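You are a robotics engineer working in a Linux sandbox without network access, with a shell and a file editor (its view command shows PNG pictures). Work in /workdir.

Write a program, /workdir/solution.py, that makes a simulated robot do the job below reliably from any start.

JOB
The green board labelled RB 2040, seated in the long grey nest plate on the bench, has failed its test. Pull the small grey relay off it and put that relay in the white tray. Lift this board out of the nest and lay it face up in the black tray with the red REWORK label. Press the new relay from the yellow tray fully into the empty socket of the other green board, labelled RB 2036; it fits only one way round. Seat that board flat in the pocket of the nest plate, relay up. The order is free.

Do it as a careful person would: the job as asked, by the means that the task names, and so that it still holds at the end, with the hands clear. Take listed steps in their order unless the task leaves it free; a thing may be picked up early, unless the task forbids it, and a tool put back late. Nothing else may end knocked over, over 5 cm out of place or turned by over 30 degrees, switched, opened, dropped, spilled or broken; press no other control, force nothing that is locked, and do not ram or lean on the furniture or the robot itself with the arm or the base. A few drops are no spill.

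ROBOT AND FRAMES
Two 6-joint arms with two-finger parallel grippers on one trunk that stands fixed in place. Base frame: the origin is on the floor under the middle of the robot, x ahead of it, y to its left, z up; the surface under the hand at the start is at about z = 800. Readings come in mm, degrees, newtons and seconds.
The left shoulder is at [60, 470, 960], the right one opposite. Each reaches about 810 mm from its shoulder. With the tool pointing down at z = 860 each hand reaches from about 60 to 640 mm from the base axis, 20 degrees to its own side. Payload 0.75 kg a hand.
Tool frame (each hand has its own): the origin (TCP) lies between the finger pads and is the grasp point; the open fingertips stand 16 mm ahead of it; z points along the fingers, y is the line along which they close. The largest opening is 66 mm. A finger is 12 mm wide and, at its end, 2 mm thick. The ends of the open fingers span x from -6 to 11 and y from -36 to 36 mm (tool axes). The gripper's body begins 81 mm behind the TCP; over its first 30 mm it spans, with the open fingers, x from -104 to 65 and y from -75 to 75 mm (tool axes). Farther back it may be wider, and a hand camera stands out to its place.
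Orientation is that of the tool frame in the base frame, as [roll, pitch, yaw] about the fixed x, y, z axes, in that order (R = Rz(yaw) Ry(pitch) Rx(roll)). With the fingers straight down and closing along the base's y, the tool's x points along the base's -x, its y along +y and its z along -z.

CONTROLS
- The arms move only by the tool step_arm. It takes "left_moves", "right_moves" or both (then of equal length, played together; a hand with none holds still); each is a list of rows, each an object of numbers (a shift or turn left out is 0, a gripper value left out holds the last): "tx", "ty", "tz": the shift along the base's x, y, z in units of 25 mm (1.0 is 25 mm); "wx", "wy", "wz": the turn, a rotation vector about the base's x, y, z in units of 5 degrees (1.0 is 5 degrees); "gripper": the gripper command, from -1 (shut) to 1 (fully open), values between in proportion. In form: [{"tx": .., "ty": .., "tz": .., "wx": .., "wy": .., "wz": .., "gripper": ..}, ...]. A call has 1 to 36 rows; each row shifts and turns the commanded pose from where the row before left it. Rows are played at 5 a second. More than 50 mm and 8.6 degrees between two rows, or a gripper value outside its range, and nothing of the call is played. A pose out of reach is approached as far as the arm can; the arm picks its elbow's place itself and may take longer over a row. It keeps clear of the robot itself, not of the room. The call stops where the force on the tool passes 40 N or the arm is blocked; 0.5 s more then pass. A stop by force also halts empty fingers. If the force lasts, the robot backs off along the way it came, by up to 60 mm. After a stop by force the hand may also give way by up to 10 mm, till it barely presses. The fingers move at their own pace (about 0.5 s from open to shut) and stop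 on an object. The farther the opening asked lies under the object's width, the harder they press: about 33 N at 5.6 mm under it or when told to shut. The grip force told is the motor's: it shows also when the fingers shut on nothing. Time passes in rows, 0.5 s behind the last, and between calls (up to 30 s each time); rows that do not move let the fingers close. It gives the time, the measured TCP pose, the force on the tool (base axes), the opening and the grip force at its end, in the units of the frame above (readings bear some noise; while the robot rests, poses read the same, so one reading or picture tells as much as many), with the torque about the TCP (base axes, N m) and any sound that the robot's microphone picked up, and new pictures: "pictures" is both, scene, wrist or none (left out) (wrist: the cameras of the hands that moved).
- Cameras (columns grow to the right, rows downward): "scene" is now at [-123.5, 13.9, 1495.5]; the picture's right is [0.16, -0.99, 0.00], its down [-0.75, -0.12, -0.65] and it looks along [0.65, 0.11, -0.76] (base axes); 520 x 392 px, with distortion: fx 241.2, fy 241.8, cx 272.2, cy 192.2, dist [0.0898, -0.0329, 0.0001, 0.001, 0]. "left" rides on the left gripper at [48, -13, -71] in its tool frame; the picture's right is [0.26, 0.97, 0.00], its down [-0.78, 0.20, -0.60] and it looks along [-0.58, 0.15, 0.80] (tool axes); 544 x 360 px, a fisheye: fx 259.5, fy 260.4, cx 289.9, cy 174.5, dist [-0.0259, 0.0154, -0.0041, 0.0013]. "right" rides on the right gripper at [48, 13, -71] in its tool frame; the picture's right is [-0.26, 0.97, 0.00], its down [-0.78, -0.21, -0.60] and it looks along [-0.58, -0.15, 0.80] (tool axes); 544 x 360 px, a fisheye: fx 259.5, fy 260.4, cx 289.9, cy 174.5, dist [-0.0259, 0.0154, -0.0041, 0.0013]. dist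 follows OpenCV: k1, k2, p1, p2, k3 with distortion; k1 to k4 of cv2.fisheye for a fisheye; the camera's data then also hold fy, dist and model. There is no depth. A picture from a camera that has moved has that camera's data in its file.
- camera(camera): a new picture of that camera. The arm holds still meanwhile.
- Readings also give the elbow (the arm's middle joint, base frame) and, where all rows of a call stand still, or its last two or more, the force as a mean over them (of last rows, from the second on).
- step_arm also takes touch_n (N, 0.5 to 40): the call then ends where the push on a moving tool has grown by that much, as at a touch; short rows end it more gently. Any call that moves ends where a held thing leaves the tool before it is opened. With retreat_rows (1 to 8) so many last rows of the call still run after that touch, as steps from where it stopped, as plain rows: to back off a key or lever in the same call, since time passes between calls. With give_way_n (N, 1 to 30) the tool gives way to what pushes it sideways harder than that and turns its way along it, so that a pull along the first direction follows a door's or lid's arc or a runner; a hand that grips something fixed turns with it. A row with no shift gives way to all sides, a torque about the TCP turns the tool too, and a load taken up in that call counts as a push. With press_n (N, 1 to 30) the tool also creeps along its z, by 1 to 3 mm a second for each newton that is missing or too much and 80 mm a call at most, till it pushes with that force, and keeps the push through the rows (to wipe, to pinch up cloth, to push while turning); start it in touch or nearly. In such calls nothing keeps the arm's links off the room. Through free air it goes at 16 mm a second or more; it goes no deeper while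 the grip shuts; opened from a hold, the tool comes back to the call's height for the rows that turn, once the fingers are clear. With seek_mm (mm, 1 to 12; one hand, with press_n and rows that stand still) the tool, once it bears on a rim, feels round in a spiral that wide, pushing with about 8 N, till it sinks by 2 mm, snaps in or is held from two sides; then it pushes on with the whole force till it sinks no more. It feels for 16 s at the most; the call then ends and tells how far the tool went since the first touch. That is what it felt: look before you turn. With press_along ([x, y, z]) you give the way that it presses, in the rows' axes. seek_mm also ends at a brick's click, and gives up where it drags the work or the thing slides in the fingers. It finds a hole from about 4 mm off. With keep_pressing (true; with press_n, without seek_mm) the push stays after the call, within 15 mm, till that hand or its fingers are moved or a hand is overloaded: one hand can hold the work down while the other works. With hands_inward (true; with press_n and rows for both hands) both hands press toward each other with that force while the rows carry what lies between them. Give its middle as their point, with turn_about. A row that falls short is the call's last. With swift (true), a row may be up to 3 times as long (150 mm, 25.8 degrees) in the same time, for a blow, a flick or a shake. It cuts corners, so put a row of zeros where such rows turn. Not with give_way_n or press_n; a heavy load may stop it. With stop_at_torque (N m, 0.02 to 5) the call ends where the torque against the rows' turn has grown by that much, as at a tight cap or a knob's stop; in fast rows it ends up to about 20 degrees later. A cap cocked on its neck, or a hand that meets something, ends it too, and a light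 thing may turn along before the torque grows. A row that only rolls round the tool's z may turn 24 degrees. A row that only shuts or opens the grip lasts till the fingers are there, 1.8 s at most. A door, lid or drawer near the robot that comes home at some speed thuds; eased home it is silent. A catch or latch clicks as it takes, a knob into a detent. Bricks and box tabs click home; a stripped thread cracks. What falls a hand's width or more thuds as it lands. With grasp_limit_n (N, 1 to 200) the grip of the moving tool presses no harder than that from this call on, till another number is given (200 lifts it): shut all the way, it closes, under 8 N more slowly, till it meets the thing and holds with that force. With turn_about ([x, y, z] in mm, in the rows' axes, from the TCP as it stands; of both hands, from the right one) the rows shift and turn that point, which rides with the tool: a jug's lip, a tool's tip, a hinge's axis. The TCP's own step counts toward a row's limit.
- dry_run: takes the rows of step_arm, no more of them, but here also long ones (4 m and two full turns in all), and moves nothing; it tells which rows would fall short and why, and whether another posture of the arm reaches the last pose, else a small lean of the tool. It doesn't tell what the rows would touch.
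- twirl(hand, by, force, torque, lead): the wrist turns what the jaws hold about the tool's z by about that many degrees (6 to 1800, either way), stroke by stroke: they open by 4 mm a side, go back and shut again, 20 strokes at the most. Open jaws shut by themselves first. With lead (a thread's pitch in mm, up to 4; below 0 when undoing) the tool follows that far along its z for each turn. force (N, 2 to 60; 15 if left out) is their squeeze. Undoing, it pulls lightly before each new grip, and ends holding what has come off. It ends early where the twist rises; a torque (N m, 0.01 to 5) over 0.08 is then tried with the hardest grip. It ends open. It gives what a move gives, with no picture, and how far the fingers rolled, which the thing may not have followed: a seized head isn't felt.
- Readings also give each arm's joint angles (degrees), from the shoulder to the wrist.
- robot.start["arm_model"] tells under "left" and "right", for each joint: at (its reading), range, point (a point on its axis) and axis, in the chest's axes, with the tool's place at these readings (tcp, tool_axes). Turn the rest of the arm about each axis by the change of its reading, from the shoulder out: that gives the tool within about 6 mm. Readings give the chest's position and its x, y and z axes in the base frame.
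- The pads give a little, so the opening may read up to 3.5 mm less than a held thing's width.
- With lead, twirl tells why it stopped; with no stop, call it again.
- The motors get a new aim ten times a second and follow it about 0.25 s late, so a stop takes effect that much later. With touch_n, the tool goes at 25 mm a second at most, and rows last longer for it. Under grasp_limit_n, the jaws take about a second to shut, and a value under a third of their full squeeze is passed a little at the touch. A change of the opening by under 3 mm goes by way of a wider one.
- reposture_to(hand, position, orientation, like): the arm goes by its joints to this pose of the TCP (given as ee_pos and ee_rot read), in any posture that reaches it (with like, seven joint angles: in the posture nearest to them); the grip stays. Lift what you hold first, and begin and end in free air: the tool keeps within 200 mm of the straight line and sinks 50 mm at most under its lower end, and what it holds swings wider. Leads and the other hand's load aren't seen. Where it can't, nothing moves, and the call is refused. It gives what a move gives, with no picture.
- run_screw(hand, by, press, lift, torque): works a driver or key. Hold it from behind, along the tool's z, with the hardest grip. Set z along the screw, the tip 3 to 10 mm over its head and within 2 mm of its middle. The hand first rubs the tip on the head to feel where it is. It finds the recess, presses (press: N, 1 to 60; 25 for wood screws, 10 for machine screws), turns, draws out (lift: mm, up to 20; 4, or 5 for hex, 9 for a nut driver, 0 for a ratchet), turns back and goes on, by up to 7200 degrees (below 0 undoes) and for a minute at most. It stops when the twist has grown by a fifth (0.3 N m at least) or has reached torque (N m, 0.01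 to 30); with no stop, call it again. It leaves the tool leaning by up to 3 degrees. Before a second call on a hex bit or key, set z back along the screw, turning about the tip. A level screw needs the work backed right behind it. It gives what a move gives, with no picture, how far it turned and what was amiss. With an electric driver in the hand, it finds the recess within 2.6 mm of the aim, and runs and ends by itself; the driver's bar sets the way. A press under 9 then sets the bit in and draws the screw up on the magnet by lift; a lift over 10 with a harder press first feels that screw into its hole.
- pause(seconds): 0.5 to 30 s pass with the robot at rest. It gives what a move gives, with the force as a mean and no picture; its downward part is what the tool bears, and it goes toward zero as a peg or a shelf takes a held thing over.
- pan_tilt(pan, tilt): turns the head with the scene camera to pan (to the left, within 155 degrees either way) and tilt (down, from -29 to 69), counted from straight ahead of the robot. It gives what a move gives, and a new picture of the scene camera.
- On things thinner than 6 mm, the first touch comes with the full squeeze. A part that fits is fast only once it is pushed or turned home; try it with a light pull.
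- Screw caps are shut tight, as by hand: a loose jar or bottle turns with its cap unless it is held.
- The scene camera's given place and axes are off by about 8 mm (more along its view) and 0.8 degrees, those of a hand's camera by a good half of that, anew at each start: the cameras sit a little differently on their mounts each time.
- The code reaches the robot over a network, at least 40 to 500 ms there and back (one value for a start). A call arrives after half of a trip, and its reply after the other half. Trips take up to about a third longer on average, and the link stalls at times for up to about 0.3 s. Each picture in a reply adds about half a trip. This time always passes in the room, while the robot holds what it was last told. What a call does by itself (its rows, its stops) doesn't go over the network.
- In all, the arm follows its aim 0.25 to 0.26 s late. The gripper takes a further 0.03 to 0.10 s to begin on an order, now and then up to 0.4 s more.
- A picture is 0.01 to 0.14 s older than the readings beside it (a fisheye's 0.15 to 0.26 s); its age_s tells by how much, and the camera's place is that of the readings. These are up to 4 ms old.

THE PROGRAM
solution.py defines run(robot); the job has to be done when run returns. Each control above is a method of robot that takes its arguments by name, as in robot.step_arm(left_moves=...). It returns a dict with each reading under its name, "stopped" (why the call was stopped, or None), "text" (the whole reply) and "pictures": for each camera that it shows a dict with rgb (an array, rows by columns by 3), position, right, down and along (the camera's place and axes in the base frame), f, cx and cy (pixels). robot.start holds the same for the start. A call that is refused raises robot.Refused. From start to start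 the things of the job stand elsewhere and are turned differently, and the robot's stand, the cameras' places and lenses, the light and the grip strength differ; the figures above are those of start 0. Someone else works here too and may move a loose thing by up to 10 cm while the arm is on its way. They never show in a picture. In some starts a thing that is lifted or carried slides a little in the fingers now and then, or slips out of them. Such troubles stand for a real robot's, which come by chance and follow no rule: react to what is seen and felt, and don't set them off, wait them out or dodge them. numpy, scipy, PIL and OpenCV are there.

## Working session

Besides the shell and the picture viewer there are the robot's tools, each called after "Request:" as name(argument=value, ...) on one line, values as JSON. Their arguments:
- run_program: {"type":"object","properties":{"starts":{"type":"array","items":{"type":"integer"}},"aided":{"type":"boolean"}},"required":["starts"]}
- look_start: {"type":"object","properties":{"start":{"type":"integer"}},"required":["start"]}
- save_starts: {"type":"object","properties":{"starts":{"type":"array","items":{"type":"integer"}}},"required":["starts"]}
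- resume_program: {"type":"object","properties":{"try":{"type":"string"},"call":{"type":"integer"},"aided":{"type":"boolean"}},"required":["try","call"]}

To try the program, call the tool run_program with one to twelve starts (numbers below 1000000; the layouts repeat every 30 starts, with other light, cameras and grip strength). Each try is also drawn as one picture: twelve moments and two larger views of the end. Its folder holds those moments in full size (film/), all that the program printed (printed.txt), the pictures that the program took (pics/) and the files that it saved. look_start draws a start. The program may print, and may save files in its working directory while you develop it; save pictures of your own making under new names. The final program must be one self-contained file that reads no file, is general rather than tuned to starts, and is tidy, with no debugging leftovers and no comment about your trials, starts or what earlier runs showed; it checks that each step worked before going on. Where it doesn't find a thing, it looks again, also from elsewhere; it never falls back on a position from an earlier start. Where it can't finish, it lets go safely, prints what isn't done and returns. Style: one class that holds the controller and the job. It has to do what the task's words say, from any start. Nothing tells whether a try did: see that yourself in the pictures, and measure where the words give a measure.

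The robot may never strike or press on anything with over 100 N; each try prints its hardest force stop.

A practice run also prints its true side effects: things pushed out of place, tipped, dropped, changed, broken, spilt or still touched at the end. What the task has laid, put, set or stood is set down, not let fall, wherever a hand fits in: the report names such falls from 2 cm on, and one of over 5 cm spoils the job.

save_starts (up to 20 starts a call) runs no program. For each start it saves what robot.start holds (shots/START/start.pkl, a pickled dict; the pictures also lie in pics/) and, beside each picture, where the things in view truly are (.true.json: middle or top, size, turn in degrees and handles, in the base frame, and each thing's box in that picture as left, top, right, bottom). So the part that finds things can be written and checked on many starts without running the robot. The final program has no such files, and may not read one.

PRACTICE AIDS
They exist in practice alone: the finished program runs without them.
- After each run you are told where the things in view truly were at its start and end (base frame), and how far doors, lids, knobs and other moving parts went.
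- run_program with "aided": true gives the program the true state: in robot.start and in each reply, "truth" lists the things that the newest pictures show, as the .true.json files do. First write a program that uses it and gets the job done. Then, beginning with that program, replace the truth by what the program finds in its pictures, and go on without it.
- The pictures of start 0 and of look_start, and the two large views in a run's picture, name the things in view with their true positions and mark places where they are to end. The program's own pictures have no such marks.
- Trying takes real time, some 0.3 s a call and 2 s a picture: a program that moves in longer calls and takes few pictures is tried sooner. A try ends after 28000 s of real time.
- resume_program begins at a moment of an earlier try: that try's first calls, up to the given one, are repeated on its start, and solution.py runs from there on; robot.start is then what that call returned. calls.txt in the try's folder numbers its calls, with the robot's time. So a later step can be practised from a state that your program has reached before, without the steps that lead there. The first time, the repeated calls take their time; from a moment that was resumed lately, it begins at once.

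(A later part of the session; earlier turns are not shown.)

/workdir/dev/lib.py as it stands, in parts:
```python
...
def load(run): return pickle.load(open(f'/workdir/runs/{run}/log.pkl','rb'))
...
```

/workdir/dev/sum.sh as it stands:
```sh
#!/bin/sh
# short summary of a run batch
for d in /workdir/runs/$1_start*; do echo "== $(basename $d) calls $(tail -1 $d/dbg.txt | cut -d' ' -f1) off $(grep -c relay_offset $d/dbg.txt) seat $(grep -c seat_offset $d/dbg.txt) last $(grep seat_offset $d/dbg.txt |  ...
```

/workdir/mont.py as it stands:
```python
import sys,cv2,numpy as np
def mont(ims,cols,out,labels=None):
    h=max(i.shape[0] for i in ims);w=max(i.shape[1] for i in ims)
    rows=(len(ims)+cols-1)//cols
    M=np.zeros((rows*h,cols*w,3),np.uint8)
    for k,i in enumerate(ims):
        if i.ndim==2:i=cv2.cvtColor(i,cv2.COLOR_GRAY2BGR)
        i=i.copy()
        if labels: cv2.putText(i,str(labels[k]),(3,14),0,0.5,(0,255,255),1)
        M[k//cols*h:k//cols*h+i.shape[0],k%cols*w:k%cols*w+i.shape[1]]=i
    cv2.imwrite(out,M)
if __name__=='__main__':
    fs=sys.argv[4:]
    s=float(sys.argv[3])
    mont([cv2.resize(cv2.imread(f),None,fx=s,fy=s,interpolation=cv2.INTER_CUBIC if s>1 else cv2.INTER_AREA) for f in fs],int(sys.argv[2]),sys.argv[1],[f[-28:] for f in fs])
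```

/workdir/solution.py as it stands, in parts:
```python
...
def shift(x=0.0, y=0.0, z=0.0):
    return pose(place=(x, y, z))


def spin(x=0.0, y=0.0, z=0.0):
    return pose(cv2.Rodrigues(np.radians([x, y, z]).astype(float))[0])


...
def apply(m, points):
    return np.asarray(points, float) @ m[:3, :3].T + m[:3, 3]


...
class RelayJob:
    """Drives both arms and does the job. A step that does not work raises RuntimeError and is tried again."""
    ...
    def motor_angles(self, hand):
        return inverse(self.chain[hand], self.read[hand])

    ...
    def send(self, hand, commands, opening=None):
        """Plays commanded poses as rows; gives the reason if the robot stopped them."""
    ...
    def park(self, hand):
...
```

Request:
run_program(starts=[100,112,113,114,115,116,117,119,200,204,205,206], aided=true)

```text
start 100: the program ran to its end; ended at 663 s after 209 calls; force stops 0; side effects: none; picture: runs/041_start100/film.png
truly, at the start (base frame, mm): relay board middle [500.0, 129.0, 816.0], turned 90.0 degrees; plug-in relay middle [496.0, 147.0, 820.0], turned 90.0 degrees; weighing tray middle [296.0, 128.0, 817.0], turned 170.0 degrees; rework tray top [330.0, -91.0, 804.0], turned 90.0 degrees; empty-socket board middle [263.0, 380.0, 806.0], turned -89.0 degrees; grey nest pocket top [500.0, 129.0, 809.0], turned 90.0 degrees; rework tray middle [330.0, -91.0, 811.0], turned 90.0 degrees; nest plate middle [500.0, 99.0, 812.0], turned 90.0 degrees; relay tray middle [430.0, 409.0, 809.0], turned 90.0 degrees; plug-in relay middle [445.0, 384.0, 810.0], turned 90.0 degrees; start button middle [555.0, 547.0, 860.0], slid to -0.0 (shut 0.0, open 4.0); emergency stop button middle [620.0, 555.0, 878.0], slid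 to 0.0 (shut 0.0, open 8.0); mode dial middle [580.0, 680.0, 864.0], turned to 0.0 degrees (shut 0.0, open 120.0)
truly, at the end (base frame, mm): relay board middle [327.0, -71.0, 810.0], turned -89.0 degrees; plug-in relay middle [290.0, 122.0, 810.0], turned -98.0 degrees; weighing tray middle [296.0, 128.0, 817.0], turned 170.0 degrees; rework tray top [329.0, -91.0, 804.0], turned 90.0 degrees; empty-socket board middle [499.0, 129.0, 816.0], turned 90.0 degrees; grey nest pocket top [499.0, 130.0, 809.0], turned 90.0 degrees; relay tray middle [430.0, 409.0, 809.0], turned 90.0 degrees; lid valve lever middle [552.0, -445.0, 896.0], turned to -25.0 degrees (shut -25.0, open 25.0); start button middle [555.0, 547.0, 860.0], slid to -0.0 (shut 0.0, open 4.0); reset button middle [555.0, 605.0, 860.0], slid to -0.0 (shut 0.0, open 4.0); emergency stop button middle [620.0, 555.0, 878.0], slid to 0.0 (shut 0.0, open 8.0); rework tray middle [329.0, -91.0, 811.0], turned 90.0 degrees; tool drawer middle [408.0, -410.0, 617.0], slid to 0.0 (shut 0.0, open 380.0); mode dial middle [580.0, 680.0, 864.0], turned to 0.0 degrees (shut 0.0, open 120.0); plug-in relay middle [495.0, 147.0, 820.0], turned 90.0 degrees
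truly, parts that move: start button slides from 0 (shut) to 4 (open) mm: -0 at the start, -0 to -0 on the way, -0 at the end; emergency stop button slides from 0 (shut) to 8 (open) mm: 0 at the start, 0 to 0 on the way, 0 at the end; mode dial turns from 0 (shut) to 120 (open) degrees: 0 at the start, 0 to 0 on the way, 0 at the end; lid valve lever turns from -25 (shut) to 25 (open) degrees: -25 at the start, -25 to -25 on the way, -25 at the end; tool drawer slides from 0 (shut) to 380 (open) mm: 0 at the start, 0 to 0 on the way, 0 at the end; reset button slides from 0 (shut) to 4 (open) mm: -0 at the start, -0 to -0 on the way, -0 at the end; acrylic lid turns from 0 (shut) to 80 (open) degrees: -0 at the start, -0 to -0 on the way, -0 at the end; outer clamp bar turns from 0 (shut) to 88 (open) degrees: 0 at the start, 0 to 0 on the way, 0 at the end
Done: putting the old relay in the white tray
Done: laying board RB 2040 in the black tray
Done: pressing the new relay into board RB 2036
Done: seating board RB 2036 in the nest

start 112: the program ran to its end; ended at 482 s after 160 calls; force stops 0; side effects: none; picture: runs/041_start112/film.png
truly, at the start (base frame, mm): relay board middle [500.0, 28.0, 816.0], turned 90.0 degrees; plug-in relay middle [496.0, 46.0, 820.0], turned 90.0 degrees; weighing tray middle [320.0, 28.0, 817.0], turned 90.0 degrees; rework tray top [330.0, -192.0, 804.0], turned 90.0 degrees; empty-socket board middle [281.0, 294.0, 806.0], turned -29.0 degrees; grey nest pocket top [500.0, 28.0, 809.0], turned 90.0 degrees; rework tray middle [330.0, -192.0, 811.0], turned 90.0 degrees; plug-in relay middle [445.0, 283.0, 810.0], turned 90.0 degrees; relay tray middle [430.0, 308.0, 809.0], turned 90.0 degrees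; nest plate middle [500.0, -2.0, 812.0], turned 90.0 degrees; start button middle [555.0, 447.0, 860.0], slid to -0.0 (shut 0.0, open 4.0); emergency stop button middle [620.0, 455.0, 878.0], slid to 0.0 (shut 0.0, open 8.0); reset button middle [555.0, 505.0, 860.0], slid to -0.0 (shut 0.0, open 4.0)
truly, at the end (base frame, mm): relay board middle [328.0, -174.0, 810.0], turned 91.0 degrees; plug-in relay middle [342.0, 9.0, 810.0], turned 89.0 degrees; weighing tray middle [320.0, 28.0, 817.0], turned 90.0 degrees; rework tray top [330.0, -192.0, 804.0], turned 90.0 degrees; empty-socket board middle [501.0, 29.0, 816.0], turned 90.0 degrees; grey nest pocket top [500.0, 28.0, 809.0], turned 90.0 degrees; relay tray middle [430.0, 308.0, 809.0], turned 90.0 degrees; lid valve lever middle [552.0, -545.0, 896.0], turned to -25.0 degrees (shut -25.0, open 25.0); rework tray middle [330.0, -192.0, 811.0], turned 90.0 degrees; start button middle [555.0, 447.0, 860.0], slid to -0.0 (shut 0.0, open 4.0); reset button middle [555.0, 505.0, 860.0], slid to -0.0 (shut 0.0, open 4.0); mode dial middle [580.0, 580.0, 864.0], turned to 0.0 degrees (shut 0.0, open 120.0); emergency stop button middle [620.0, 455.0, 878.0], slid to 0.0 (shut 0.0, open 8.0); tester power switch middle [580.0, 648.0, 864.0], turned to 60.0 degrees (shut 0.0, open 60.0); tool drawer middle [408.0, -510.0, 617.0], slid to 0.0 (shut 0.0, open 380.0)
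truly, parts that move: start button slides from 0 (shut) to 4 (open) mm: -0 at the start, -0 to -0 on the way, -0 at the end; emergency stop button slides from 0 (shut) to 8 (open) mm: 0 at the start, 0 to 0 on the way, 0 at the end; reset button slides from 0 (shut) to 4 (open) mm: -0 at the start, -0 to -0 on the way, -0 at the end; mode dial turns from 0 (shut) to 120 (open) degrees: 0 at the start, 0 to 0 on the way, 0 at the end; tester power switch turns from 0 (shut) to 60 (open) degrees: 60 at the start, 60 to 60 on the way, 60 at the end; lid valve lever turns from -25 (shut) to 25 (open) degrees: -25 at the start, -25 to -25 on the way, -25 at the end; tool drawer slides from 0 (shut) to 380 (open) mm: 0 at the start, 0 to 0 on the way, 0 at the end; acrylic lid turns from 0 (shut) to 80 (open) degrees: -0 at the start, -0 to -0 on the way, -0 at the end
Done: putting the old relay in the white tray
Done: laying board RB 2040 in the black tray
Done: pressing the new relay into board RB 2036
Done: seating board RB 2036 in the nest

start 113: the program ran to its end; ended at 533 s after 185 calls; force stops 0; side effects: none; picture: runs/041_start113/film.png
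truly, at the start (base frame, mm): relay board middle [500.0, 15.0, 816.0], turned 90.0 degrees; plug-in relay middle [496.0, 33.0, 820.0], turned 90.0 degrees; weighing tray middle [320.0, 15.0, 817.0], turned 90.0 degrees; rework tray top [379.0, -337.0, 804.0], turned 172.0 degrees; empty-socket board middle [280.0, 181.0, 806.0], turned -64.0 degrees; grey nest pocket top [500.0, 15.0, 809.0], turned 90.0 degrees; plug-in relay middle [445.0, 270.0, 810.0], turned 90.0 degrees; relay tray middle [430.0, 295.0, 809.0], turned 90.0 degrees; start button middle [555.0, 447.0, 860.0], slid to -0.0 (shut 0.0, open 4.0); nest plate middle [500.0, -15.0, 812.0], turned 90.0 degrees; emergency stop button middle [620.0, 455.0, 878.0], slid to 0.0 (shut 0.0, open 8.0); reset button middle [555.0, 505.0, 860.0], slid to -0.0 (shut 0.0, open 4.0); rework tray middle [379.0, -337.0, 811.0], turned 172.0 degrees
truly, at the end (base frame, mm): relay board middle [365.0, -355.0, 810.0], turned -7.0 degrees; plug-in relay middle [333.0, 12.0, 810.0], turned 61.0 degrees; weighing tray middle [321.0, 14.0, 817.0], turned 90.0 degrees; rework tray top [379.0, -337.0, 804.0], turned 172.0 degrees; empty-socket board middle [500.0, 15.0, 816.0], turned 90.0 degrees; grey nest pocket top [500.0, 15.0, 809.0], turned 90.0 degrees; rework tray middle [379.0, -337.0, 811.0], turned 172.0 degrees; relay tray middle [430.0, 295.0, 809.0], turned 90.0 degrees; start button middle [555.0, 447.0, 860.0], slid to -0.0 (shut 0.0, open 4.0); reset button middle [555.0, 505.0, 860.0], slid to -0.0 (shut 0.0, open 4.0); lid valve lever middle [552.0, -545.0, 896.0], turned to -25.0 degrees (shut -25.0, open 25.0); mode dial middle [580.0, 580.0, 864.0], turned to 0.0 degrees (shut 0.0, open 120.0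); emergency stop button middle [620.0, 455.0, 878.0], slid to 0.0 (shut 0.0, open 8.0); tester power switch middle [580.0, 648.0, 864.0], turned to 60.0 degrees (shut 0.0, open 60.0); tool drawer middle [408.0, -510.0, 617.0], slid to 0.0 (shut 0.0, open 380.0)
truly, parts that move: start button slides from 0 (shut) to 4 (open) mm: -0 at the start, -0 to -0 on the way, -0 at the end; emergency stop button slides from 0 (shut) to 8 (open) mm: 0 at the start, 0 to 0 on the way, 0 at the end; reset button slides from 0 (shut) to 4 (open) mm: -0 at the start, -0 to -0 on the way, -0 at the end; mode dial turns from 0 (shut) to 120 (open) degrees: 0 at the start, 0 to 0 on the way, 0 at the end; tester power switch turns from 0 (shut) to 60 (open) degrees: 60 at the start, 60 to 60 on the way, 60 at the end; lid valve lever turns from -25 (shut) to 25 (open) degrees: -25 at the start, -25 to -25 on the way, -25 at the end; tool drawer slides from 0 (shut) to 380 (open) mm: 0 at the start, 0 to 0 on the way, 0 at the end; acrylic lid turns from 0 (shut) to 80 (open) degrees: -0 at the start, -0 to -0 on the way, -0 at the end
Done: putting the old relay in the white tray
Done: laying board RB 2040 in the black tray
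Done: pressing the new relay into board RB 2036
Done: seating board RB 2036 in the nest

start 114: the program ran to its end; ended at 480 s after 171 calls; force stops 0; side effects: none; picture: runs/041_start114/film.png
truly, at the start (base frame, mm): relay board middle [550.0, 152.0, 816.0], turned 90.0 degrees; plug-in relay middle [546.0, 170.0, 820.0], turned 90.0 degrees; weighing tray middle [370.0, 152.0, 817.0], turned 90.0 degrees; rework tray top [380.0, -68.0, 804.0], turned 90.0 degrees; empty-socket board middle [330.0, 355.0, 806.0], turned 109.0 degrees; grey nest pocket top [550.0, 152.0, 809.0], turned 90.0 degrees; rework tray middle [380.0, -68.0, 811.0], turned 90.0 degrees; nest plate middle [550.0, 122.0, 812.0], turned 90.0 degrees; plug-in relay middle [495.0, 407.0, 810.0], turned 90.0 degrees; relay tray middle [480.0, 432.0, 809.0], turned 90.0 degrees; start button middle [605.0, 447.0, 860.0], slid to -0.0 (shut 0.0, open 4.0)
truly, at the end (base frame, mm): relay board middle [380.0, -20.0, 810.0], turned 90.0 degrees; plug-in relay middle [378.0, 130.0, 810.0], turned 89.0 degrees; weighing tray middle [370.0, 152.0, 817.0], turned 90.0 degrees; rework tray top [380.0, -68.0, 804.0], turned 90.0 degrees; empty-socket board middle [551.0, 151.0, 816.0], turned 90.0 degrees; grey nest pocket top [550.0, 152.0, 809.0], turned 90.0 degrees; relay tray middle [480.0, 432.0, 809.0], turned 90.0 degrees; lid valve lever middle [602.0, -545.0, 896.0], turned to -25.0 degrees (shut -25.0, open 25.0); mode dial middle [630.0, 580.0, 864.0], turned to 0.0 degrees (shut 0.0, open 120.0); emergency stop button middle [670.0, 455.0, 878.0], slid to 0.0 (shut 0.0, open 8.0)
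truly, parts that move: start button slides from 0 (shut) to 4 (open) mm: -0 at the start, -0 to -0 on the way, -0 at the end; reset button slides from 0 (shut) to 4 (open) mm: -0 at the start, -0 to -0 on the way, -0 at the end; mode dial turns from 0 (shut) to 120 (open) degrees: 0 at the start, 0 to 0 on the way, 0 at the end; emergency stop button slides from 0 (shut) to 8 (open) mm: 0 at the start, 0 to 0 on the way, 0 at the end; lid valve lever turns from -25 (shut) to 25 (open) degrees: -25 at the start, -25 to -25 on the way, -25 at the end; outer clamp bar turns from 0 (shut) to 88 (open) degrees: 0 at the start, 0 to 0 on the way, 0 at the end; outer toggle clamp turns from 0 (shut) to 58 (open) degrees: -0 at the start, -0 to -0 on the way, -0 at the end; acrylic lid turns from 0 (shut) to 80 (open) degrees: -0 at the start, -0 to -0 on the way, -0 at the end
Done: putting the old relay in the white tray
Done: laying board RB 2040 in the black tray
Done: pressing the new relay into board RB 2036
Done: seating board RB 2036 in the nest

start 115: the program ran to its end; ended at 459 s after 159 calls; force stops 0; side effects: none; picture: runs/041_start115/film.png
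truly, at the start (base frame, mm): relay board middle [550.0, 44.0, 816.0], turned 90.0 degrees; plug-in relay middle [546.0, 62.0, 820.0], turned 90.0 degrees; weighing tray middle [353.0, 44.0, 817.0], turned 74.0 degrees; rework tray top [349.0, -187.0, 804.0], turned -89.0 degrees; empty-socket board middle [358.0, 196.0, 806.0], turned -172.0 degrees; grey nest pocket top [550.0, 44.0, 809.0], turned 90.0 degrees; rework tray middle [349.0, -187.0, 811.0], turned -89.0 degrees; plug-in relay middle [495.0, 299.0, 810.0], turned 90.0 degrees; relay tray middle [480.0, 324.0, 809.0], turned 90.0 degrees; nest plate middle [550.0, 14.0, 812.0], turned 90.0 degrees
truly, at the end (base frame, mm): relay board middle [351.0, -168.0, 810.0], turned 90.0 degrees; plug-in relay middle [360.0, 31.0, 810.0], turned 89.0 degrees; weighing tray middle [353.0, 44.0, 817.0], turned 74.0 degrees; rework tray top [349.0, -187.0, 804.0], turned -89.0 degrees; empty-socket board middle [549.0, 44.0, 816.0], turned 90.0 degrees; grey nest pocket top [549.0, 44.0, 809.0], turned 90.0 degrees; relay tray middle [480.0, 324.0, 809.0], turned 90.0 degrees; rework tray middle [349.0, -187.0, 811.0], turned -89.0 degrees; lid valve lever middle [602.0, -495.0, 896.0], turned to -25.0 degrees (shut -25.0, open 25.0); reset button middle [605.0, 555.0, 860.0], slid to -0.0 (shut 0.0, open 4.0); emergency stop button middle [670.0, 505.0, 878.0], slid to 0.0 (shut 0.0, open 8.0); mode dial middle [630.0, 630.0, 864.0], turned to 0.0 degrees (shut 0.0, open 120.0)
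truly, parts that move: reset button slides from 0 (shut) to 4 (open) mm: -0 at the start, -0 to -0 on the way, -0 at the end; emergency stop button slides from 0 (shut) to 8 (open) mm: 0 at the start, 0 to 0 on the way, 0 at the end; mode dial turns from 0 (shut) to 120 (open) degrees: 0 at the start, 0 to 0 on the way, 0 at the end; lid valve lever turns from -25 (shut) to 25 (open) degrees: -25 at the start, -25 to -25 on the way, -25 at the end; start button slides from 0 (shut) to 4 (open) mm: -0 at the start, -0 to -0 on the way, -0 at the end; acrylic lid turns from 0 (shut) to 80 (open) degrees: -0 at the start, -0 to -0 on the way, -0 at the end; outer clamp bar turns from 0 (shut) to 88 (open) degrees: 0 at the start, 0 to 0 on the way, 0 at the end; outer toggle clamp turns from 0 (shut) to 58 (open) degrees: -0 at the start, -0 to -0 on the way, -0 at the end
Done: putting the old relay in the white tray
Done: laying board RB 2040 in the black tray
Done: pressing the new relay into board RB 2036
Done: seating board RB 2036 in the nest

start 116: the program ran to its end; ended at 532 s after 189 calls; force stops 0; side effects: none; picture: runs/041_start116/film.png
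truly, at the start (base frame, mm): relay board middle [550.0, 85.0, 816.0], turned 90.0 degrees; plug-in relay middle [546.0, 103.0, 820.0], turned 90.0 degrees; weighing tray middle [357.0, 92.0, 817.0], turned 170.0 degrees; rework tray top [345.0, -175.0, 804.0], turned -89.0 degrees; empty-socket board middle [325.0, 306.0, 806.0], turned 111.0 degrees; grey nest pocket top [550.0, 85.0, 809.0], turned 90.0 degrees; rework tray middle [345.0, -175.0, 811.0], turned -89.0 degrees; relay tray middle [480.0, 365.0, 809.0], turned 90.0 degrees; plug-in relay middle [495.0, 340.0, 810.0], turned 90.0 degrees; nest plate middle [550.0, 55.0, 812.0], turned 90.0 degrees; start button middle [605.0, 447.0, 860.0], slid to -0.0 (shut 0.0, open 4.0); reset button middle [605.0, 505.0, 860.0], slid to -0.0 (shut 0.0, open 4.0); emergency stop button middle [670.0, 455.0, 878.0], slid to 0.0 (shut 0.0, open 8.0); mode dial middle [630.0, 580.0, 864.0], turned to 0.0 degrees (shut 0.0, open 120.0); tester power switch middle [630.0, 648.0, 864.0], turned to 60.0 degrees (shut 0.0, open 60.0)
truly, at the end (base frame, mm): relay board middle [324.0, -208.0, 810.0], turned 90.0 degrees; plug-in relay middle [346.0, 78.0, 810.0], turned 78.0 degrees; weighing tray middle [357.0, 92.0, 817.0], turned 169.0 degrees; rework tray top [345.0, -175.0, 804.0], turned -89.0 degrees; empty-socket board middle [550.0, 86.0, 816.0], turned 90.0 degrees; grey nest pocket top [550.0, 85.0, 809.0], turned 90.0 degrees; relay tray middle [480.0, 365.0, 809.0], turned 90.0 degrees; rework tray middle [345.0, -175.0, 811.0], turned -89.0 degrees; lid valve lever middle [602.0, -545.0, 896.0], turned to -25.0 degrees (shut -25.0, open 25.0); start button middle [605.0, 447.0, 860.0], slid to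 -0.0 (shut 0.0, open 4.0); reset button middle [605.0, 505.0, 860.0], slid to -0.0 (shut 0.0, open 4.0); mode dial middle [630.0, 580.0, 864.0], turned to 0.0 degrees (shut 0.0, open 120.0); emergency stop button middle [670.0, 455.0, 878.0], slid to 0.0 (shut 0.0, open 8.0); tester power switch middle [630.0, 648.0, 864.0], turned to 60.0 degrees (shut 0.0, open 60.0); tool drawer middle [458.0, -510.0, 617.0], slid to 0.0 (shut 0.0, open 380.0)
truly, parts that move: start button slides from 0 (shut) to 4 (open) mm: -0 at the start, -0 to -0 on the way, -0 at the end; reset button slides from 0 (shut) to 4 (open) mm: -0 at the start, -0 to -0 on the way, -0 at the end; emergency stop button slides from 0 (shut) to 8 (open) mm: 0 at the start, 0 to 0 on the way, 0 at the end; mode dial turns from 0 (shut) to 120 (open) degrees: 0 at the start, 0 to 0 on the way, 0 at the end; tester power switch turns from 0 (shut) to 60 (open) degrees: 60 at the start, 60 to 60 on the way, 60 at the end; lid valve lever turns from -25 (shut) to 25 (open) degrees: -25 at the start, -25 to -25 on the way, -25 at the end; outer clamp bar turns from 0 (shut) to 88 (open) degrees: 0 at the start, 0 to 0 on the way, 0 at the end; acrylic lid turns from 0 (shut) to 80 (open) degrees: -0 at the start, -0 to -0 on the way, -0 at the end
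Done: putting the old relay in the white tray
Done: laying board RB 2040 in the black tray
Done: pressing the new relay into board RB 2036
Done: seating board RB 2036 in the nest

start 117: the program ran to its end; ended at 608 s after 209 calls; force stops 0; side effects: none; picture: runs/041_start117/film.png
truly, at the start (base frame, mm): relay board middle [500.0, -99.0, 816.0], turned 90.0 degrees; plug-in relay middle [496.0, -81.0, 820.0], turned 90.0 degrees; weighing tray middle [320.0, -99.0, 817.0], turned 90.0 degrees; rework tray top [296.0, -383.0, 804.0], turned 86.0 degrees; empty-socket board middle [270.0, 161.0, 806.0], turned -113.0 degrees; grey nest pocket top [500.0, -99.0, 809.0], turned 90.0 degrees; plug-in relay middle [445.0, 156.0, 810.0], turned 90.0 degrees; relay tray middle [430.0, 181.0, 809.0], turned 90.0 degrees; nest plate middle [500.0, -129.0, 812.0], turned 90.0 degrees; rework tray middle [296.0, -383.0, 811.0], turned 86.0 degrees; lid valve lever middle [552.0, -445.0, 896.0], turned to -25.0 degrees (shut -25.0, open 25.0)
truly, at the end (base frame, mm): relay board middle [283.0, -338.0, 810.0], turned -96.0 degrees; plug-in relay middle [331.0, -99.0, 810.0], turned -165.0 degrees; weighing tray middle [320.0, -99.0, 817.0], turned 90.0 degrees; rework tray top [296.0, -383.0, 804.0], turned 86.0 degrees; empty-socket board middle [500.0, -98.0, 816.0], turned 90.0 degrees; grey nest pocket top [500.0, -99.0, 809.0], turned 90.0 degrees; rework tray middle [296.0, -383.0, 811.0], turned 86.0 degrees; lid valve lever middle [552.0, -445.0, 896.0], turned to -25.0 degrees (shut -25.0, open 25.0); start button middle [555.0, 547.0, 860.0], slid to -0.0 (shut 0.0, open 4.0); reset button middle [555.0, 605.0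, 860.0], slid to -0.0 (shut 0.0, open 4.0); relay tray middle [430.0, 181.0, 809.0], turned 90.0 degrees; emergency stop button middle [620.0, 555.0, 878.0], slid to 0.0 (shut 0.0, open 8.0); tool drawer middle [408.0, -410.0, 617.0], slid to 0.0 (shut 0.0, open 380.0); mode dial middle [580.0, 680.0, 864.0], turned to 0.0 degrees (shut 0.0, open 120.0)
truly, parts that move: lid valve lever turns from -25 (shut) to 25 (open) degrees: -25 at the start, -25 to -25 on the way, -25 at the end; emergency stop button slides from 0 (shut) to 8 (open) mm: 0 at the start, 0 to 0 on the way, 0 at the end; tool drawer slides from 0 (shut) to 380 (open) mm: 0 at the start, 0 to 0 on the way, 0 at the end; start button slides from 0 (shut) to 4 (open) mm: -0 at the start, -0 to -0 on the way, -0 at the end; reset button slides from 0 (shut) to 4 (open) mm: -0 at the start, -0 to -0 on the way, -0 at the end; mode dial turns from 0 (shut) to 120 (open) degrees: 0 at the start, 0 to 0 on the way, 0 at the end; acrylic lid turns from 0 (shut) to 80 (open) degrees: -0 at the start, -0 to -0 on the way, -0 at the end; inner clamp bar turns from 0 (shut) to 88 (open) degrees: 0 at the start, 0 to 0 on the way, 0 at the end
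Done: putting the old relay in the white tray
Done: laying board RB 2040 in the black tray
Done: pressing the new relay into board RB 2036
Done: seating board RB 2036 in the nest

start 119: the program ran to its end; ended at 504 s after 169 calls; force stops 0; side effects: none; picture: runs/041_start119/film.png
truly, at the start (base frame, mm): relay board middle [541.0, 10.0, 816.0], turned 90.0 degrees; plug-in relay middle [537.0, 28.0, 820.0], turned 90.0 degrees; weighing tray middle [361.0, 10.0, 817.0], turned 90.0 degrees; rework tray top [371.0, -210.0, 804.0], turned 90.0 degrees; empty-socket board middle [290.0, 205.0, 806.0], turned 98.0 degrees; grey nest pocket top [541.0, 10.0, 809.0], turned 90.0 degrees; plug-in relay middle [486.0, 265.0, 810.0], turned 90.0 degrees; relay tray middle [471.0, 290.0, 809.0], turned 90.0 degrees; rework tray middle [371.0, -210.0, 811.0], turned 90.0 degrees; nest plate middle [541.0, -20.0, 812.0], turned 90.0 degrees; start button middle [555.0, 497.0, 860.0], slid to -0.0 (shut 0.0, open 4.0); emergency stop button middle [620.0, 505.0, 878.0], slid to 0.0 (shut 0.0, open 8.0); reset button middle [555.0, 555.0, 860.0], slid to -0.0 (shut 0.0, open 4.0)
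truly, at the end (base frame, mm): relay board middle [367.0, -194.0, 810.0], turned 90.0 degrees; plug-in relay middle [361.0, 66.0, 810.0], turned 91.0 degrees; weighing tray middle [358.0, 56.0, 817.0], turned 90.0 degrees; rework tray top [371.0, -210.0, 804.0], turned 90.0 degrees; empty-socket board middle [541.0, 10.0, 816.0], turned 90.0 degrees; grey nest pocket top [541.0, 10.0, 809.0], turned 90.0 degrees; lid valve lever middle [552.0, -495.0, 896.0], turned to -25.0 degrees (shut -25.0, open 25.0); rework tray middle [371.0, -210.0, 811.0], turned 90.0 degrees; relay tray middle [471.0, 290.0, 809.0], turned 90.0 degrees; start button middle [555.0, 497.0, 860.0], slid to -0.0 (shut 0.0, open 4.0); reset button middle [555.0, 555.0, 860.0], slid to -0.0 (shut 0.0, open 4.0); emergency stop button middle [620.0, 505.0, 878.0], slid to 0.0 (shut 0.0, open 8.0); mode dial middle [580.0, 630.0, 864.0], turned to 0.0 degrees (shut 0.0, open 120.0); tool drawer middle [408.0, -460.0, 617.0], slid to 0.0 (shut 0.0, open 380.0); tester power switch middle [580.0, 698.0, 864.0], turned to 60.0 degrees (shut 0.0, open 60.0)
truly, parts that move: start button slides from 0 (shut) to 4 (open) mm: -0 at the start, -0 to -0 on the way, -0 at the end; emergency stop button slides from 0 (shut) to 8 (open) mm: 0 at the start, 0 to 0 on the way, 0 at the end; reset button slides from 0 (shut) to 4 (open) mm: -0 at the start, -0 to -0 on the way, -0 at the end; mode dial turns from 0 (shut) to 120 (open) degrees: 0 at the start, 0 to 0 on the way, 0 at the end; tester power switch turns from 0 (shut) to 60 (open) degrees: 60 at the start, 60 to 60 on the way, 60 at the end; tool drawer slides from 0 (shut) to 380 (open) mm: 0 at the start, 0 to 0 on the way, 0 at the end;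 lid valve lever turns from -25 (shut) to 25 (open) degrees: -25 at the start, -25 to -25 on the way, -25 at the end; acrylic lid turns from 0 (shut) to 80 (open) degrees: -0 at the start, -0 to -0 on the way, -0 at the end
Done: putting the old relay in the white tray
Done: laying board RB 2040 in the black tray
Done: pressing the new relay into board RB 2036
Done: seating board RB 2036 in the nest

start 200: the program ran to its end; ended at 520 s after 166 calls; force stops 0; side effects: none; picture: runs/041_start200/film.png
truly, at the start (base frame, mm): relay board middle [500.0, 151.0, 816.0], turned 90.0 degrees; plug-in relay middle [496.0, 169.0, 820.0], turned 90.0 degrees; weighing tray middle [324.0, 218.0, 817.0], turned 91.0 degrees; rework tray top [330.0, -69.0, 804.0], turned 90.0 degrees; empty-socket board middle [291.0, 365.0, 806.0], turned -29.0 degrees; grey nest pocket top [500.0, 151.0, 809.0], turned 90.0 degrees; rework tray middle [330.0, -69.0, 811.0], turned 90.0 degrees; nest plate middle [500.0, 121.0, 812.0], turned 90.0 degrees; plug-in relay middle [445.0, 406.0, 810.0], turned 90.0 degrees; relay tray middle [430.0, 431.0, 809.0], turned 90.0 degrees
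truly, at the end (base frame, mm): relay board middle [329.0, -46.0, 810.0], turned -90.0 degrees; plug-in relay middle [327.0, 195.0, 810.0], turned -90.0 degrees; weighing tray middle [324.0, 218.0, 817.0], turned 91.0 degrees; rework tray top [330.0, -69.0, 804.0], turned 90.0 degrees; empty-socket board middle [500.0, 151.0, 816.0], turned 90.0 degrees; grey nest pocket top [500.0, 151.0, 809.0], turned 90.0 degrees; relay tray middle [430.0, 431.0, 809.0], turned 90.0 degrees; lid valve lever middle [552.0, -445.0, 896.0], turned to -25.0 degrees (shut -25.0, open 25.0); start button middle [555.0, 547.0, 860.0], slid to -0.0 (shut 0.0, open 4.0); emergency stop button middle [620.0, 555.0, 878.0], slid to 0.0 (shut 0.0, open 8.0); plug-in relay middle [496.0, 169.0, 820.0], turned 91.0 degrees; mode dial middle [580.0, 680.0, 864.0], turned to 0.0 degrees (shut 0.0, open 120.0); tool drawer middle [408.0, -410.0, 617.0], slid to 0.0 (shut 0.0, open 380.0); rework tray middle [330.0, -69.0, 811.0], turned 90.0 degrees
truly, parts that move: start button slides from 0 (shut) to 4 (open) mm: -0 at the start, -0 to -0 on the way, -0 at the end; reset button slides from 0 (shut) to 4 (open) mm: -0 at the start, -0 to -0 on the way, -0 at the end; emergency stop button slides from 0 (shut) to 8 (open) mm: 0 at the start, 0 to 0 on the way, 0 at the end; mode dial turns from 0 (shut) to 120 (open) degrees: 0 at the start, 0 to 0 on the way, 0 at the end; lid valve lever turns from -25 (shut) to 25 (open) degrees: -25 at the start, -25 to -25 on the way, -25 at the end; tool drawer slides from 0 (shut) to 380 (open) mm: 0 at the start, 0 to 0 on the way, 0 at the end; acrylic lid turns from 0 (shut) to 80 (open) degrees: -0 at the start, -0 to -0 on the way, -0 at the end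; outer clamp bar turns from 0 (shut) to 88 (open) degrees: 0 at the start, 0 to 0 on the way, 0 at the end
Done: putting the old relay in the white tray
Done: laying board RB 2040 in the black tray
Done: pressing the new relay into board RB 2036
Done: seating board RB 2036 in the nest

start 204: the program ran to its end; ended at 506 s after 170 calls; force stops 0; side effects: none; picture: runs/041_start204/film.png
truly, at the start (base frame, mm): relay board middle [550.0, 152.0, 816.0], turned 90.0 degrees; plug-in relay middle [546.0, 170.0, 820.0], turned 90.0 degrees; weighing tray middle [370.0, 152.0, 817.0], turned 90.0 degrees; rework tray top [380.0, -68.0, 804.0], turned 90.0 degrees; empty-socket board middle [330.0, 355.0, 806.0], turned 109.0 degrees; grey nest pocket top [550.0, 152.0, 809.0], turned 90.0 degrees; rework tray middle [380.0, -68.0, 811.0], turned 90.0 degrees; nest plate middle [550.0, 122.0, 812.0], turned 90.0 degrees; plug-in relay middle [495.0, 407.0, 810.0], turned 90.0 degrees; relay tray middle [480.0, 432.0, 809.0], turned 90.0 degrees; start button middle [605.0, 447.0, 860.0], slid to -0.0 (shut 0.0, open 4.0)
truly, at the end (base frame, mm): relay board middle [378.0, -30.0, 810.0], turned 90.0 degrees; plug-in relay middle [370.0, 127.0, 810.0], turned 90.0 degrees; weighing tray middle [370.0, 152.0, 817.0], turned 90.0 degrees; rework tray top [380.0, -68.0, 804.0], turned 90.0 degrees; empty-socket board middle [550.0, 152.0, 816.0], turned 90.0 degrees; grey nest pocket top [550.0, 152.0, 809.0], turned 90.0 degrees; relay tray middle [480.0, 432.0, 809.0], turned 90.0 degrees; lid valve lever middle [602.0, -545.0, 896.0], turned to -25.0 degrees (shut -25.0, open 25.0); start button middle [605.0, 447.0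, 860.0], slid to -0.0 (shut 0.0, open 4.0); reset button middle [605.0, 505.0, 860.0], slid to -0.0 (shut 0.0, open 4.0); mode dial middle [630.0, 580.0, 864.0], turned to 0.0 degrees (shut 0.0, open 120.0); emergency stop button middle [670.0, 455.0, 878.0], slid to 0.0 (shut 0.0, open 8.0)
truly, parts that move: start button slides from 0 (shut) to 4 (open) mm: -0 at the start, -0 to -0 on the way, -0 at the end; reset button slides from 0 (shut) to 4 (open) mm: -0 at the start, -0 to -0 on the way, -0 at the end; mode dial turns from 0 (shut) to 120 (open) degrees: 0 at the start, 0 to 0 on the way, 0 at the end; emergency stop button slides from 0 (shut) to 8 (open) mm: 0 at the start, 0 to 0 on the way, 0 at the end; lid valve lever turns from -25 (shut) to 25 (open) degrees: -25 at the start, -25 to -25 on the way, -25 at the end; outer clamp bar turns from 0 (shut) to 88 (open) degrees: 0 at the start, 0 to 0 on the way, 0 at the end; outer toggle clamp turns from 0 (shut) to 58 (open) degrees: -0 at the start, -0 to -0 on the way, -0 at the end; acrylic lid turns from 0 (shut) to 80 (open) degrees: -0 at the start, -0 to -0 on the way, -0 at the end
Done: putting the old relay in the white tray
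Done: laying board RB 2040 in the black tray
Done: pressing the new relay into board RB 2036
Done: seating board RB 2036 in the nest

start 205: the program ran to its end; ended at 446 s after 168 calls; force stops 0; side effects: none; picture: runs/041_start205/film.png
truly, at the start (base frame, mm): relay board middle [550.0, 44.0, 816.0], turned 90.0 degrees; plug-in relay middle [546.0, 62.0, 820.0], turned 90.0 degrees; weighing tray middle [353.0, 44.0, 817.0], turned 74.0 degrees; rework tray top [349.0, -187.0, 804.0], turned -89.0 degrees; empty-socket board middle [358.0, 196.0, 806.0], turned -172.0 degrees; grey nest pocket top [550.0, 44.0, 809.0], turned 90.0 degrees; rework tray middle [349.0, -187.0, 811.0], turned -89.0 degrees; nest plate middle [550.0, 14.0, 812.0], turned 90.0 degrees; plug-in relay middle [495.0, 299.0, 810.0], turned 90.0 degrees; relay tray middle [480.0, 324.0, 809.0], turned 90.0 degrees
truly, at the end (base frame, mm): relay board middle [348.0, -163.0, 810.0], turned 90.0 degrees; plug-in relay middle [358.0, 43.0, 810.0], turned 90.0 degrees; weighing tray middle [353.0, 44.0, 817.0], turned 74.0 degrees; rework tray top [349.0, -187.0, 804.0], turned -89.0 degrees; empty-socket board middle [551.0, 44.0, 816.0], turned 90.0 degrees; grey nest pocket top [550.0, 44.0, 809.0], turned 90.0 degrees; relay tray middle [480.0, 324.0, 809.0], turned 90.0 degrees; rework tray middle [349.0, -187.0, 811.0], turned -89.0 degrees; lid valve lever middle [602.0, -495.0, 896.0], turned to -25.0 degrees (shut -25.0, open 25.0); start button middle [605.0, 497.0, 860.0], slid to -0.0 (shut 0.0, open 4.0); reset button middle [605.0, 555.0, 860.0], slid to -0.0 (shut 0.0, open 4.0); emergency stop button middle [670.0, 505.0, 878.0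], slid to 0.0 (shut 0.0, open 8.0); mode dial middle [630.0, 630.0, 864.0], turned to 0.0 degrees (shut 0.0, open 120.0)
truly, parts that move: start button slides from 0 (shut) to 4 (open) mm: -0 at the start, -0 to -0 on the way, -0 at the end; reset button slides from 0 (shut) to 4 (open) mm: -0 at the start, -0 to -0 on the way, -0 at the end; mode dial turns from 0 (shut) to 120 (open) degrees: 0 at the start, 0 to 0 on the way, 0 at the end; lid valve lever turns from -25 (shut) to 25 (open) degrees: -25 at the start, -25 to -25 on the way, -25 at the end; emergency stop button slides from 0 (shut) to 8 (open) mm: 0 at the start, 0 to 0 on the way, 0 at the end; acrylic lid turns from 0 (shut) to 80 (open) degrees: -0 at the start, -0 to -0 on the way, -0 at the end; outer clamp bar turns from 0 (shut) to 88 (open) degrees: 0 at the start, 0 to 0 on the way, 0 at the end; outer toggle clamp turns from 0 (shut) to 58 (open) degrees: -0 at the start, -0 to -0 on the way, -0 at the end
Done: putting the old relay in the white tray
Done: laying board RB 2040 in the black tray
Done: pressing the new relay into board RB 2036
Done: seating board RB 2036 in the nest

start 206: the program ran to its end; ended at 461 s after 164 calls; force stops 0; side effects: none; picture: runs/041_start206/film.png
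truly, at the start (base frame, mm): relay board middle [550.0, 85.0, 816.0], turned 90.0 degrees; plug-in relay middle [546.0, 103.0, 820.0], turned 90.0 degrees; weighing tray middle [357.0, 92.0, 817.0], turned 170.0 degrees; rework tray top [345.0, -175.0, 804.0], turned -89.0 degrees; empty-socket board middle [325.0, 306.0, 806.0], turned 111.0 degrees; grey nest pocket top [550.0, 85.0, 809.0], turned 90.0 degrees; rework tray middle [345.0, -175.0, 811.0], turned -89.0 degrees; nest plate middle [550.0, 55.0, 812.0], turned 90.0 degrees; plug-in relay middle [495.0, 340.0, 810.0], turned 90.0 degrees; relay tray middle [480.0, 365.0, 809.0], turned 90.0 degrees
truly, at the end (base frame, mm): relay board middle [334.0, -135.0, 810.0], turned 90.0 degrees; plug-in relay middle [348.0, 73.0, 810.0], turned 78.0 degrees; weighing tray middle [357.0, 92.0, 817.0], turned 170.0 degrees; rework tray top [345.0, -175.0, 804.0], turned -89.0 degrees; empty-socket board middle [550.0, 84.0, 816.0], turned 90.0 degrees; grey nest pocket top [550.0, 85.0, 809.0], turned 90.0 degrees; relay tray middle [480.0, 365.0, 809.0], turned 90.0 degrees; rework tray middle [345.0, -175.0, 811.0], turned -89.0 degrees; lid valve lever middle [602.0, -545.0, 896.0], turned to -25.0 degrees (shut -25.0, open 25.0); start button middle [605.0, 447.0, 860.0], slid to -0.0 (shut 0.0, open 4.0); reset button middle [605.0, 505.0, 860.0], slid to -0.0 (shut 0.0, open 4.0); mode dial middle [630.0, 580.0, 864.0], turned to 0.0 degrees (shut 0.0, open 120.0); emergency stop button middle [670.0, 455.0, 878.0], slid to 0.0 (shut 0.0, open 8.0); tester power switch middle [630.0, 648.0, 864.0], turned to 60.0 degrees (shut 0.0, open 60.0)
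truly, parts that move: start button slides from 0 (shut) to 4 (open) mm: -0 at the start, -0 to -0 on the way, -0 at the end; reset button slides from 0 (shut) to 4 (open) mm: -0 at the start, -0 to -0 on the way, -0 at the end; mode dial turns from 0 (shut) to 120 (open) degrees: 0 at the start, 0 to 0 on the way, 0 at the end; emergency stop button slides from 0 (shut) to 8 (open) mm: 0 at the start, 0 to 0 on the way, 0 at the end; lid valve lever turns from -25 (shut) to 25 (open) degrees: -25 at the start, -25 to -25 on the way, -25 at the end; outer clamp bar turns from 0 (shut) to 88 (open) degrees: 0 at the start, 0 to 0 on the way, 0 at the end; acrylic lid turns from 0 (shut) to 80 (open) degrees: -0 at the start, -0 to -0 on the way, -0 at the end; outer toggle clamp turns from 0 (shut) to 58 (open) degrees: -0 at the start, -0 to -0 on the way, -0 at the end
Done: putting the old relay in the white tray
Done: laying board RB 2040 in the black tray
Done: pressing the new relay into board RB 2036
Done: seating board RB 2036 in the nest
```

```bash
cd /workdir/dev && ./sum.sh 041 150 6
```

```text
== 041_start100 calls 209 off 4 seat 7 last  (-0.2,-1.1,-1.2 y-0.0 t0.3) 
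2 NOTE right hand out of reach, approached as far as the arm can row 1 (row 1: the arm is stretched; short by 16.0 mm and 0.0 degrees)
3 NOTE right hand out of reach, approached as far as the arm can row 24 (row 24: the arm is stretched; short by 4.0 mm and 0.0 degrees)
5 NOTE right hand out of reach, approached as far as the arm can row 5 (row 5: joint 3 at its end (1 is at the shoulder); short by 3.0 mm and 0.0 degr
6 NOTE right hand out of reach, approached as far as the arm can row 1 (row 1: the arm is stretched; short by 14.0 mm and 0.0 degrees)
9 NOTE right hand out of reach, approached as far as the arm can row 4 (row 4: joint 3 at its end (1 is at the shoulder); short by 4.0 mm and 0.0 degr
10 NOTE right hand out of reach, approached as far as the arm can row 1 (row 1: the arm is stretched; short by 13.0 mm and 0.0 degrees)
== 041_start112 calls 160 off 4 seat 6 last  (1.1,-1.1,-0.2 y-0.2 t0.3) 
== 041_start113 calls 185 off 4 seat 7 last  (-0.4,-0.5,-0.1 y-0.1 t0.1) 
== 041_start114 calls 171 off 4 seat 7 last  (-0.5,-1.0,-0.1 y0.3 t0.1) 
== 041_start115 calls 159 off 4 seat 6 last  (0.1,-0.6,-0.0 y0.0 t0.3) 
== 041_start116 calls 189 off 6 seat 6 last  (0.8,0.3,-0.1 y0.1 t0.3) 
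== 041_start117 calls 209 off 4 seat 6 last  (1.2,-0.0,-0.0 y-0.0 t0.7) 
== 041_start119 calls 169 off 7 seat 6 last  (0.5,0.1,0.0 y0.0 t0.4) 
== 041_start200 calls 166 off 4 seat 7 last  (-0.2,0.1,-0.1 y0.2 t0.2) 
== 041_start204 calls 170 off 4 seat 6 last  (-0.7,0.0,0.1 y-0.1 t0.2) 
== 041_start205 calls 168 off 4 seat 8 last  (0.4,-0.4,0.2 y-0.1 t0.2) 
== 041_start206 calls 164 off 5 seat 7 last  (-0.8,-0.5,-0.3 y0.2 t0.2) 
```

```bash
cd /workdir/dev && cat > t100.py <<'EOF'
from lib import *
L=load(sys.argv[1])
for k in range(1,26):
    o=L[k]
    if 'right_ee_pos' in o and 'park' in o['stack']: print(k,o['right_ee_pos'][2],o['right_joint angles'][1:6:2],o['stack'][-2],[v[:40] for q,v in o.items() if 'reach' in q])
EOF
python t100.py 041_start100; grep -E "TRUE white|look_over" ../runs/041_start119/dbg.txt | head -4
```

```text
1 1001.2 [56.4, 9.2, 117.1] follow []
2 1001.2 [56.3, 9.3, 117.1] bend_elbow ['row 1 (row 1: the arm is stretched; shor']
3 1034.6 [51.7, 11.6, 120.1] bend_elbow ['row 24 (row 24: the arm is stretched; sh']
4 1029.7 [55.6, 4.6, 120.9] bend_elbow []
5 1020.6 [57.8, 1.9, 121.5] bend_elbow ['row 5 (row 5: joint 3 at its end (1 is a']
6 1006.7 [58.1, 4.4, 120.0] bend_elbow ['row 1 (row 1: the arm is stretched; shor']
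7 1046.9 [52.7, 6.9, 123.3] bend_elbow []
8 1039.2 [54.8, 4.1, 122.4] bend_elbow []
9 1034.1 [56.4, 1.9, 122.9] bend_elbow ['row 4 (row 4: joint 3 at its end (1 is a']
10 1015.7 [55.5, 8.0, 119.6] bend_elbow ['row 1 (row 1: the arm is stretched; shor']
11 1035.9 [53.3, 8.1, 121.5] bend_elbow ['row 13 (row 13: the arm is stretched; sh']
12 1030.4 [55.3, 5.1, 120.7] bend_elbow []
13 1019.2 [58.0, 1.9, 121.5] bend_elbow ['row 6 (row 6: joint 3 at its end (1 is a']
14 1000.2 [57.7, 6.7, 118.9] bend_elbow ['row 1 (row 1: the arm is stretched; shor']
15 1030.3 [52.0, 12.0, 119.8] bend_elbow ['row 20 (row 20: the arm is stretched; sh']
16 1018.1 [48.7, 20.9, 112.5] bend_elbow []
17 984.9 [45.8, 33.1, 104.4] bend_elbow []
18 1034.6 [-32.5, 124.5, 87.0] follow []
19 1021.3 [-32.0, 126.7, 84.2] park []
0    TRUE white 361 10 90 0
13 look_over  -> False 
23 look_over  -> False 
35    TRUE white 358 69 89 0
```

```bash
cd /workdir && cat src/[a-y]_*.py > solution.py && cat >> solution.py <<'EOF'


def run(robot):
    j=RelayJob(robot);out=open('dbg.txt','w');h='right'
    el=lambda: j.now[h+'_joint angles'][3]
    def stroke(v,n):
        waist, shoulder, elbow = j.motor_angles(h)[:3]
        arm = spin(z=waist) @ spin(y=shoulder + elbow / 2)
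        s=j.send(h,[shift(*s)@j.command[h] for s in np.linspace((0,0,0),apply(arm,v),n+1)[1:]])
        print('%d:%.1f%s'%(j.now[h+'_ee_pos'][2],el(),'*' if s else ''),end=' ',file=out,flush=True)
    j.park('left')
    for cycle in range(8):
        for k in range(4):
            print('\n fix',end=' ',file=out)
            line=j.motor_angles(h)[1:3]@(1,.5)
            stroke((10*(70-line),0,0),8);stroke((0,0,15),1);stroke((-35,0,2),12);stroke((-35,0,2),12);stroke((-25,0,-8),8)
            if el()>18: break
        for k in range(3):
            print('\nflip',end=' ',file=out)
            line=j.motor_angles(h)[1:3]@(1,.5)
            stroke((10*(67-line),0,0),8)
            stroke((0,0,30),1);stroke((-30,0,2),12);stroke((-30,0,2),12);stroke((20,0,2),10);stroke((20,0,2),10);stroke((30,0,-5),10)
            if el()<11: break
EOF
```

```text
(no output)
```

Request:
run_program(starts=[100], aided=true)

```text
start 100: the program ran to its end; ended at 514 s after 209 calls; force stops 0; side effects: none; picture: runs/042_start100/film.png
truly, at the start (base frame, mm): relay board middle [500.0, 129.0, 816.0], turned 90.0 degrees; plug-in relay middle [496.0, 147.0, 820.0], turned 90.0 degrees; weighing tray middle [296.0, 128.0, 817.0], turned 170.0 degrees; rework tray top [330.0, -91.0, 804.0], turned 90.0 degrees; empty-socket board middle [263.0, 380.0, 806.0], turned -89.0 degrees; grey nest pocket top [500.0, 129.0, 809.0], turned 90.0 degrees; rework tray middle [330.0, -91.0, 811.0], turned 90.0 degrees; nest plate middle [500.0, 99.0, 812.0], turned 90.0 degrees; relay tray middle [430.0, 409.0, 809.0], turned 90.0 degrees; plug-in relay middle [445.0, 384.0, 810.0], turned 90.0 degrees; start button middle [555.0, 547.0, 860.0], slid to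 -0.0 (shut 0.0, open 4.0); emergency stop button middle [620.0, 555.0, 878.0], slid to 0.0 (shut 0.0, open 8.0); mode dial middle [580.0, 680.0, 864.0], turned to 0.0 degrees (shut 0.0, open 120.0)
truly, at the end (base frame, mm): relay board middle [500.0, 129.0, 816.0], turned 90.0 degrees; plug-in relay middle [496.0, 147.0, 820.0], turned 90.0 degrees; weighing tray middle [296.0, 128.0, 817.0], turned 170.0 degrees; rework tray top [330.0, -91.0, 804.0], turned 90.0 degrees; empty-socket board middle [263.0, 380.0, 806.0], turned -89.0 degrees; grey nest pocket top [500.0, 129.0, 809.0], turned 90.0 degrees; rework tray middle [330.0, -91.0, 811.0], turned 90.0 degrees; nest plate middle [500.0, 99.0, 812.0], turned 90.0 degrees; relay tray middle [430.0, 409.0, 809.0], turned 90.0 degrees; plug-in relay middle [445.0, 384.0, 810.0], turned 90.0 degrees; start button middle [555.0, 547.0, 860.0], slid to -0.0 (shut 0.0, open 4.0); emergency stop button middle [620.0, 555.0, 878.0], slid to 0.0 (shut 0.0, open 8.0); mode dial middle [580.0, 680.0, 864.0], turned to 0.0 degrees (shut 0.0, open 120.0); acrylic lid middle [807.0, 75.0, 932.0], turned to -0.0 degrees (shut 0.0, open 80.0)
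truly, parts that move: start button slides from 0 (shut) to 4 (open) mm: -0 at the start, -0 to -0 on the way, -0 at the end; emergency stop button slides from 0 (shut) to 8 (open) mm: 0 at the start, 0 to 0 on the way, 0 at the end; mode dial turns from 0 (shut) to 120 (open) degrees: 0 at the start, 0 to 0 on the way, 0 at the end; acrylic lid turns from 0 (shut) to 80 (open) degrees: -0 at the start, -0 to -0 on the way, -0 at the end
```

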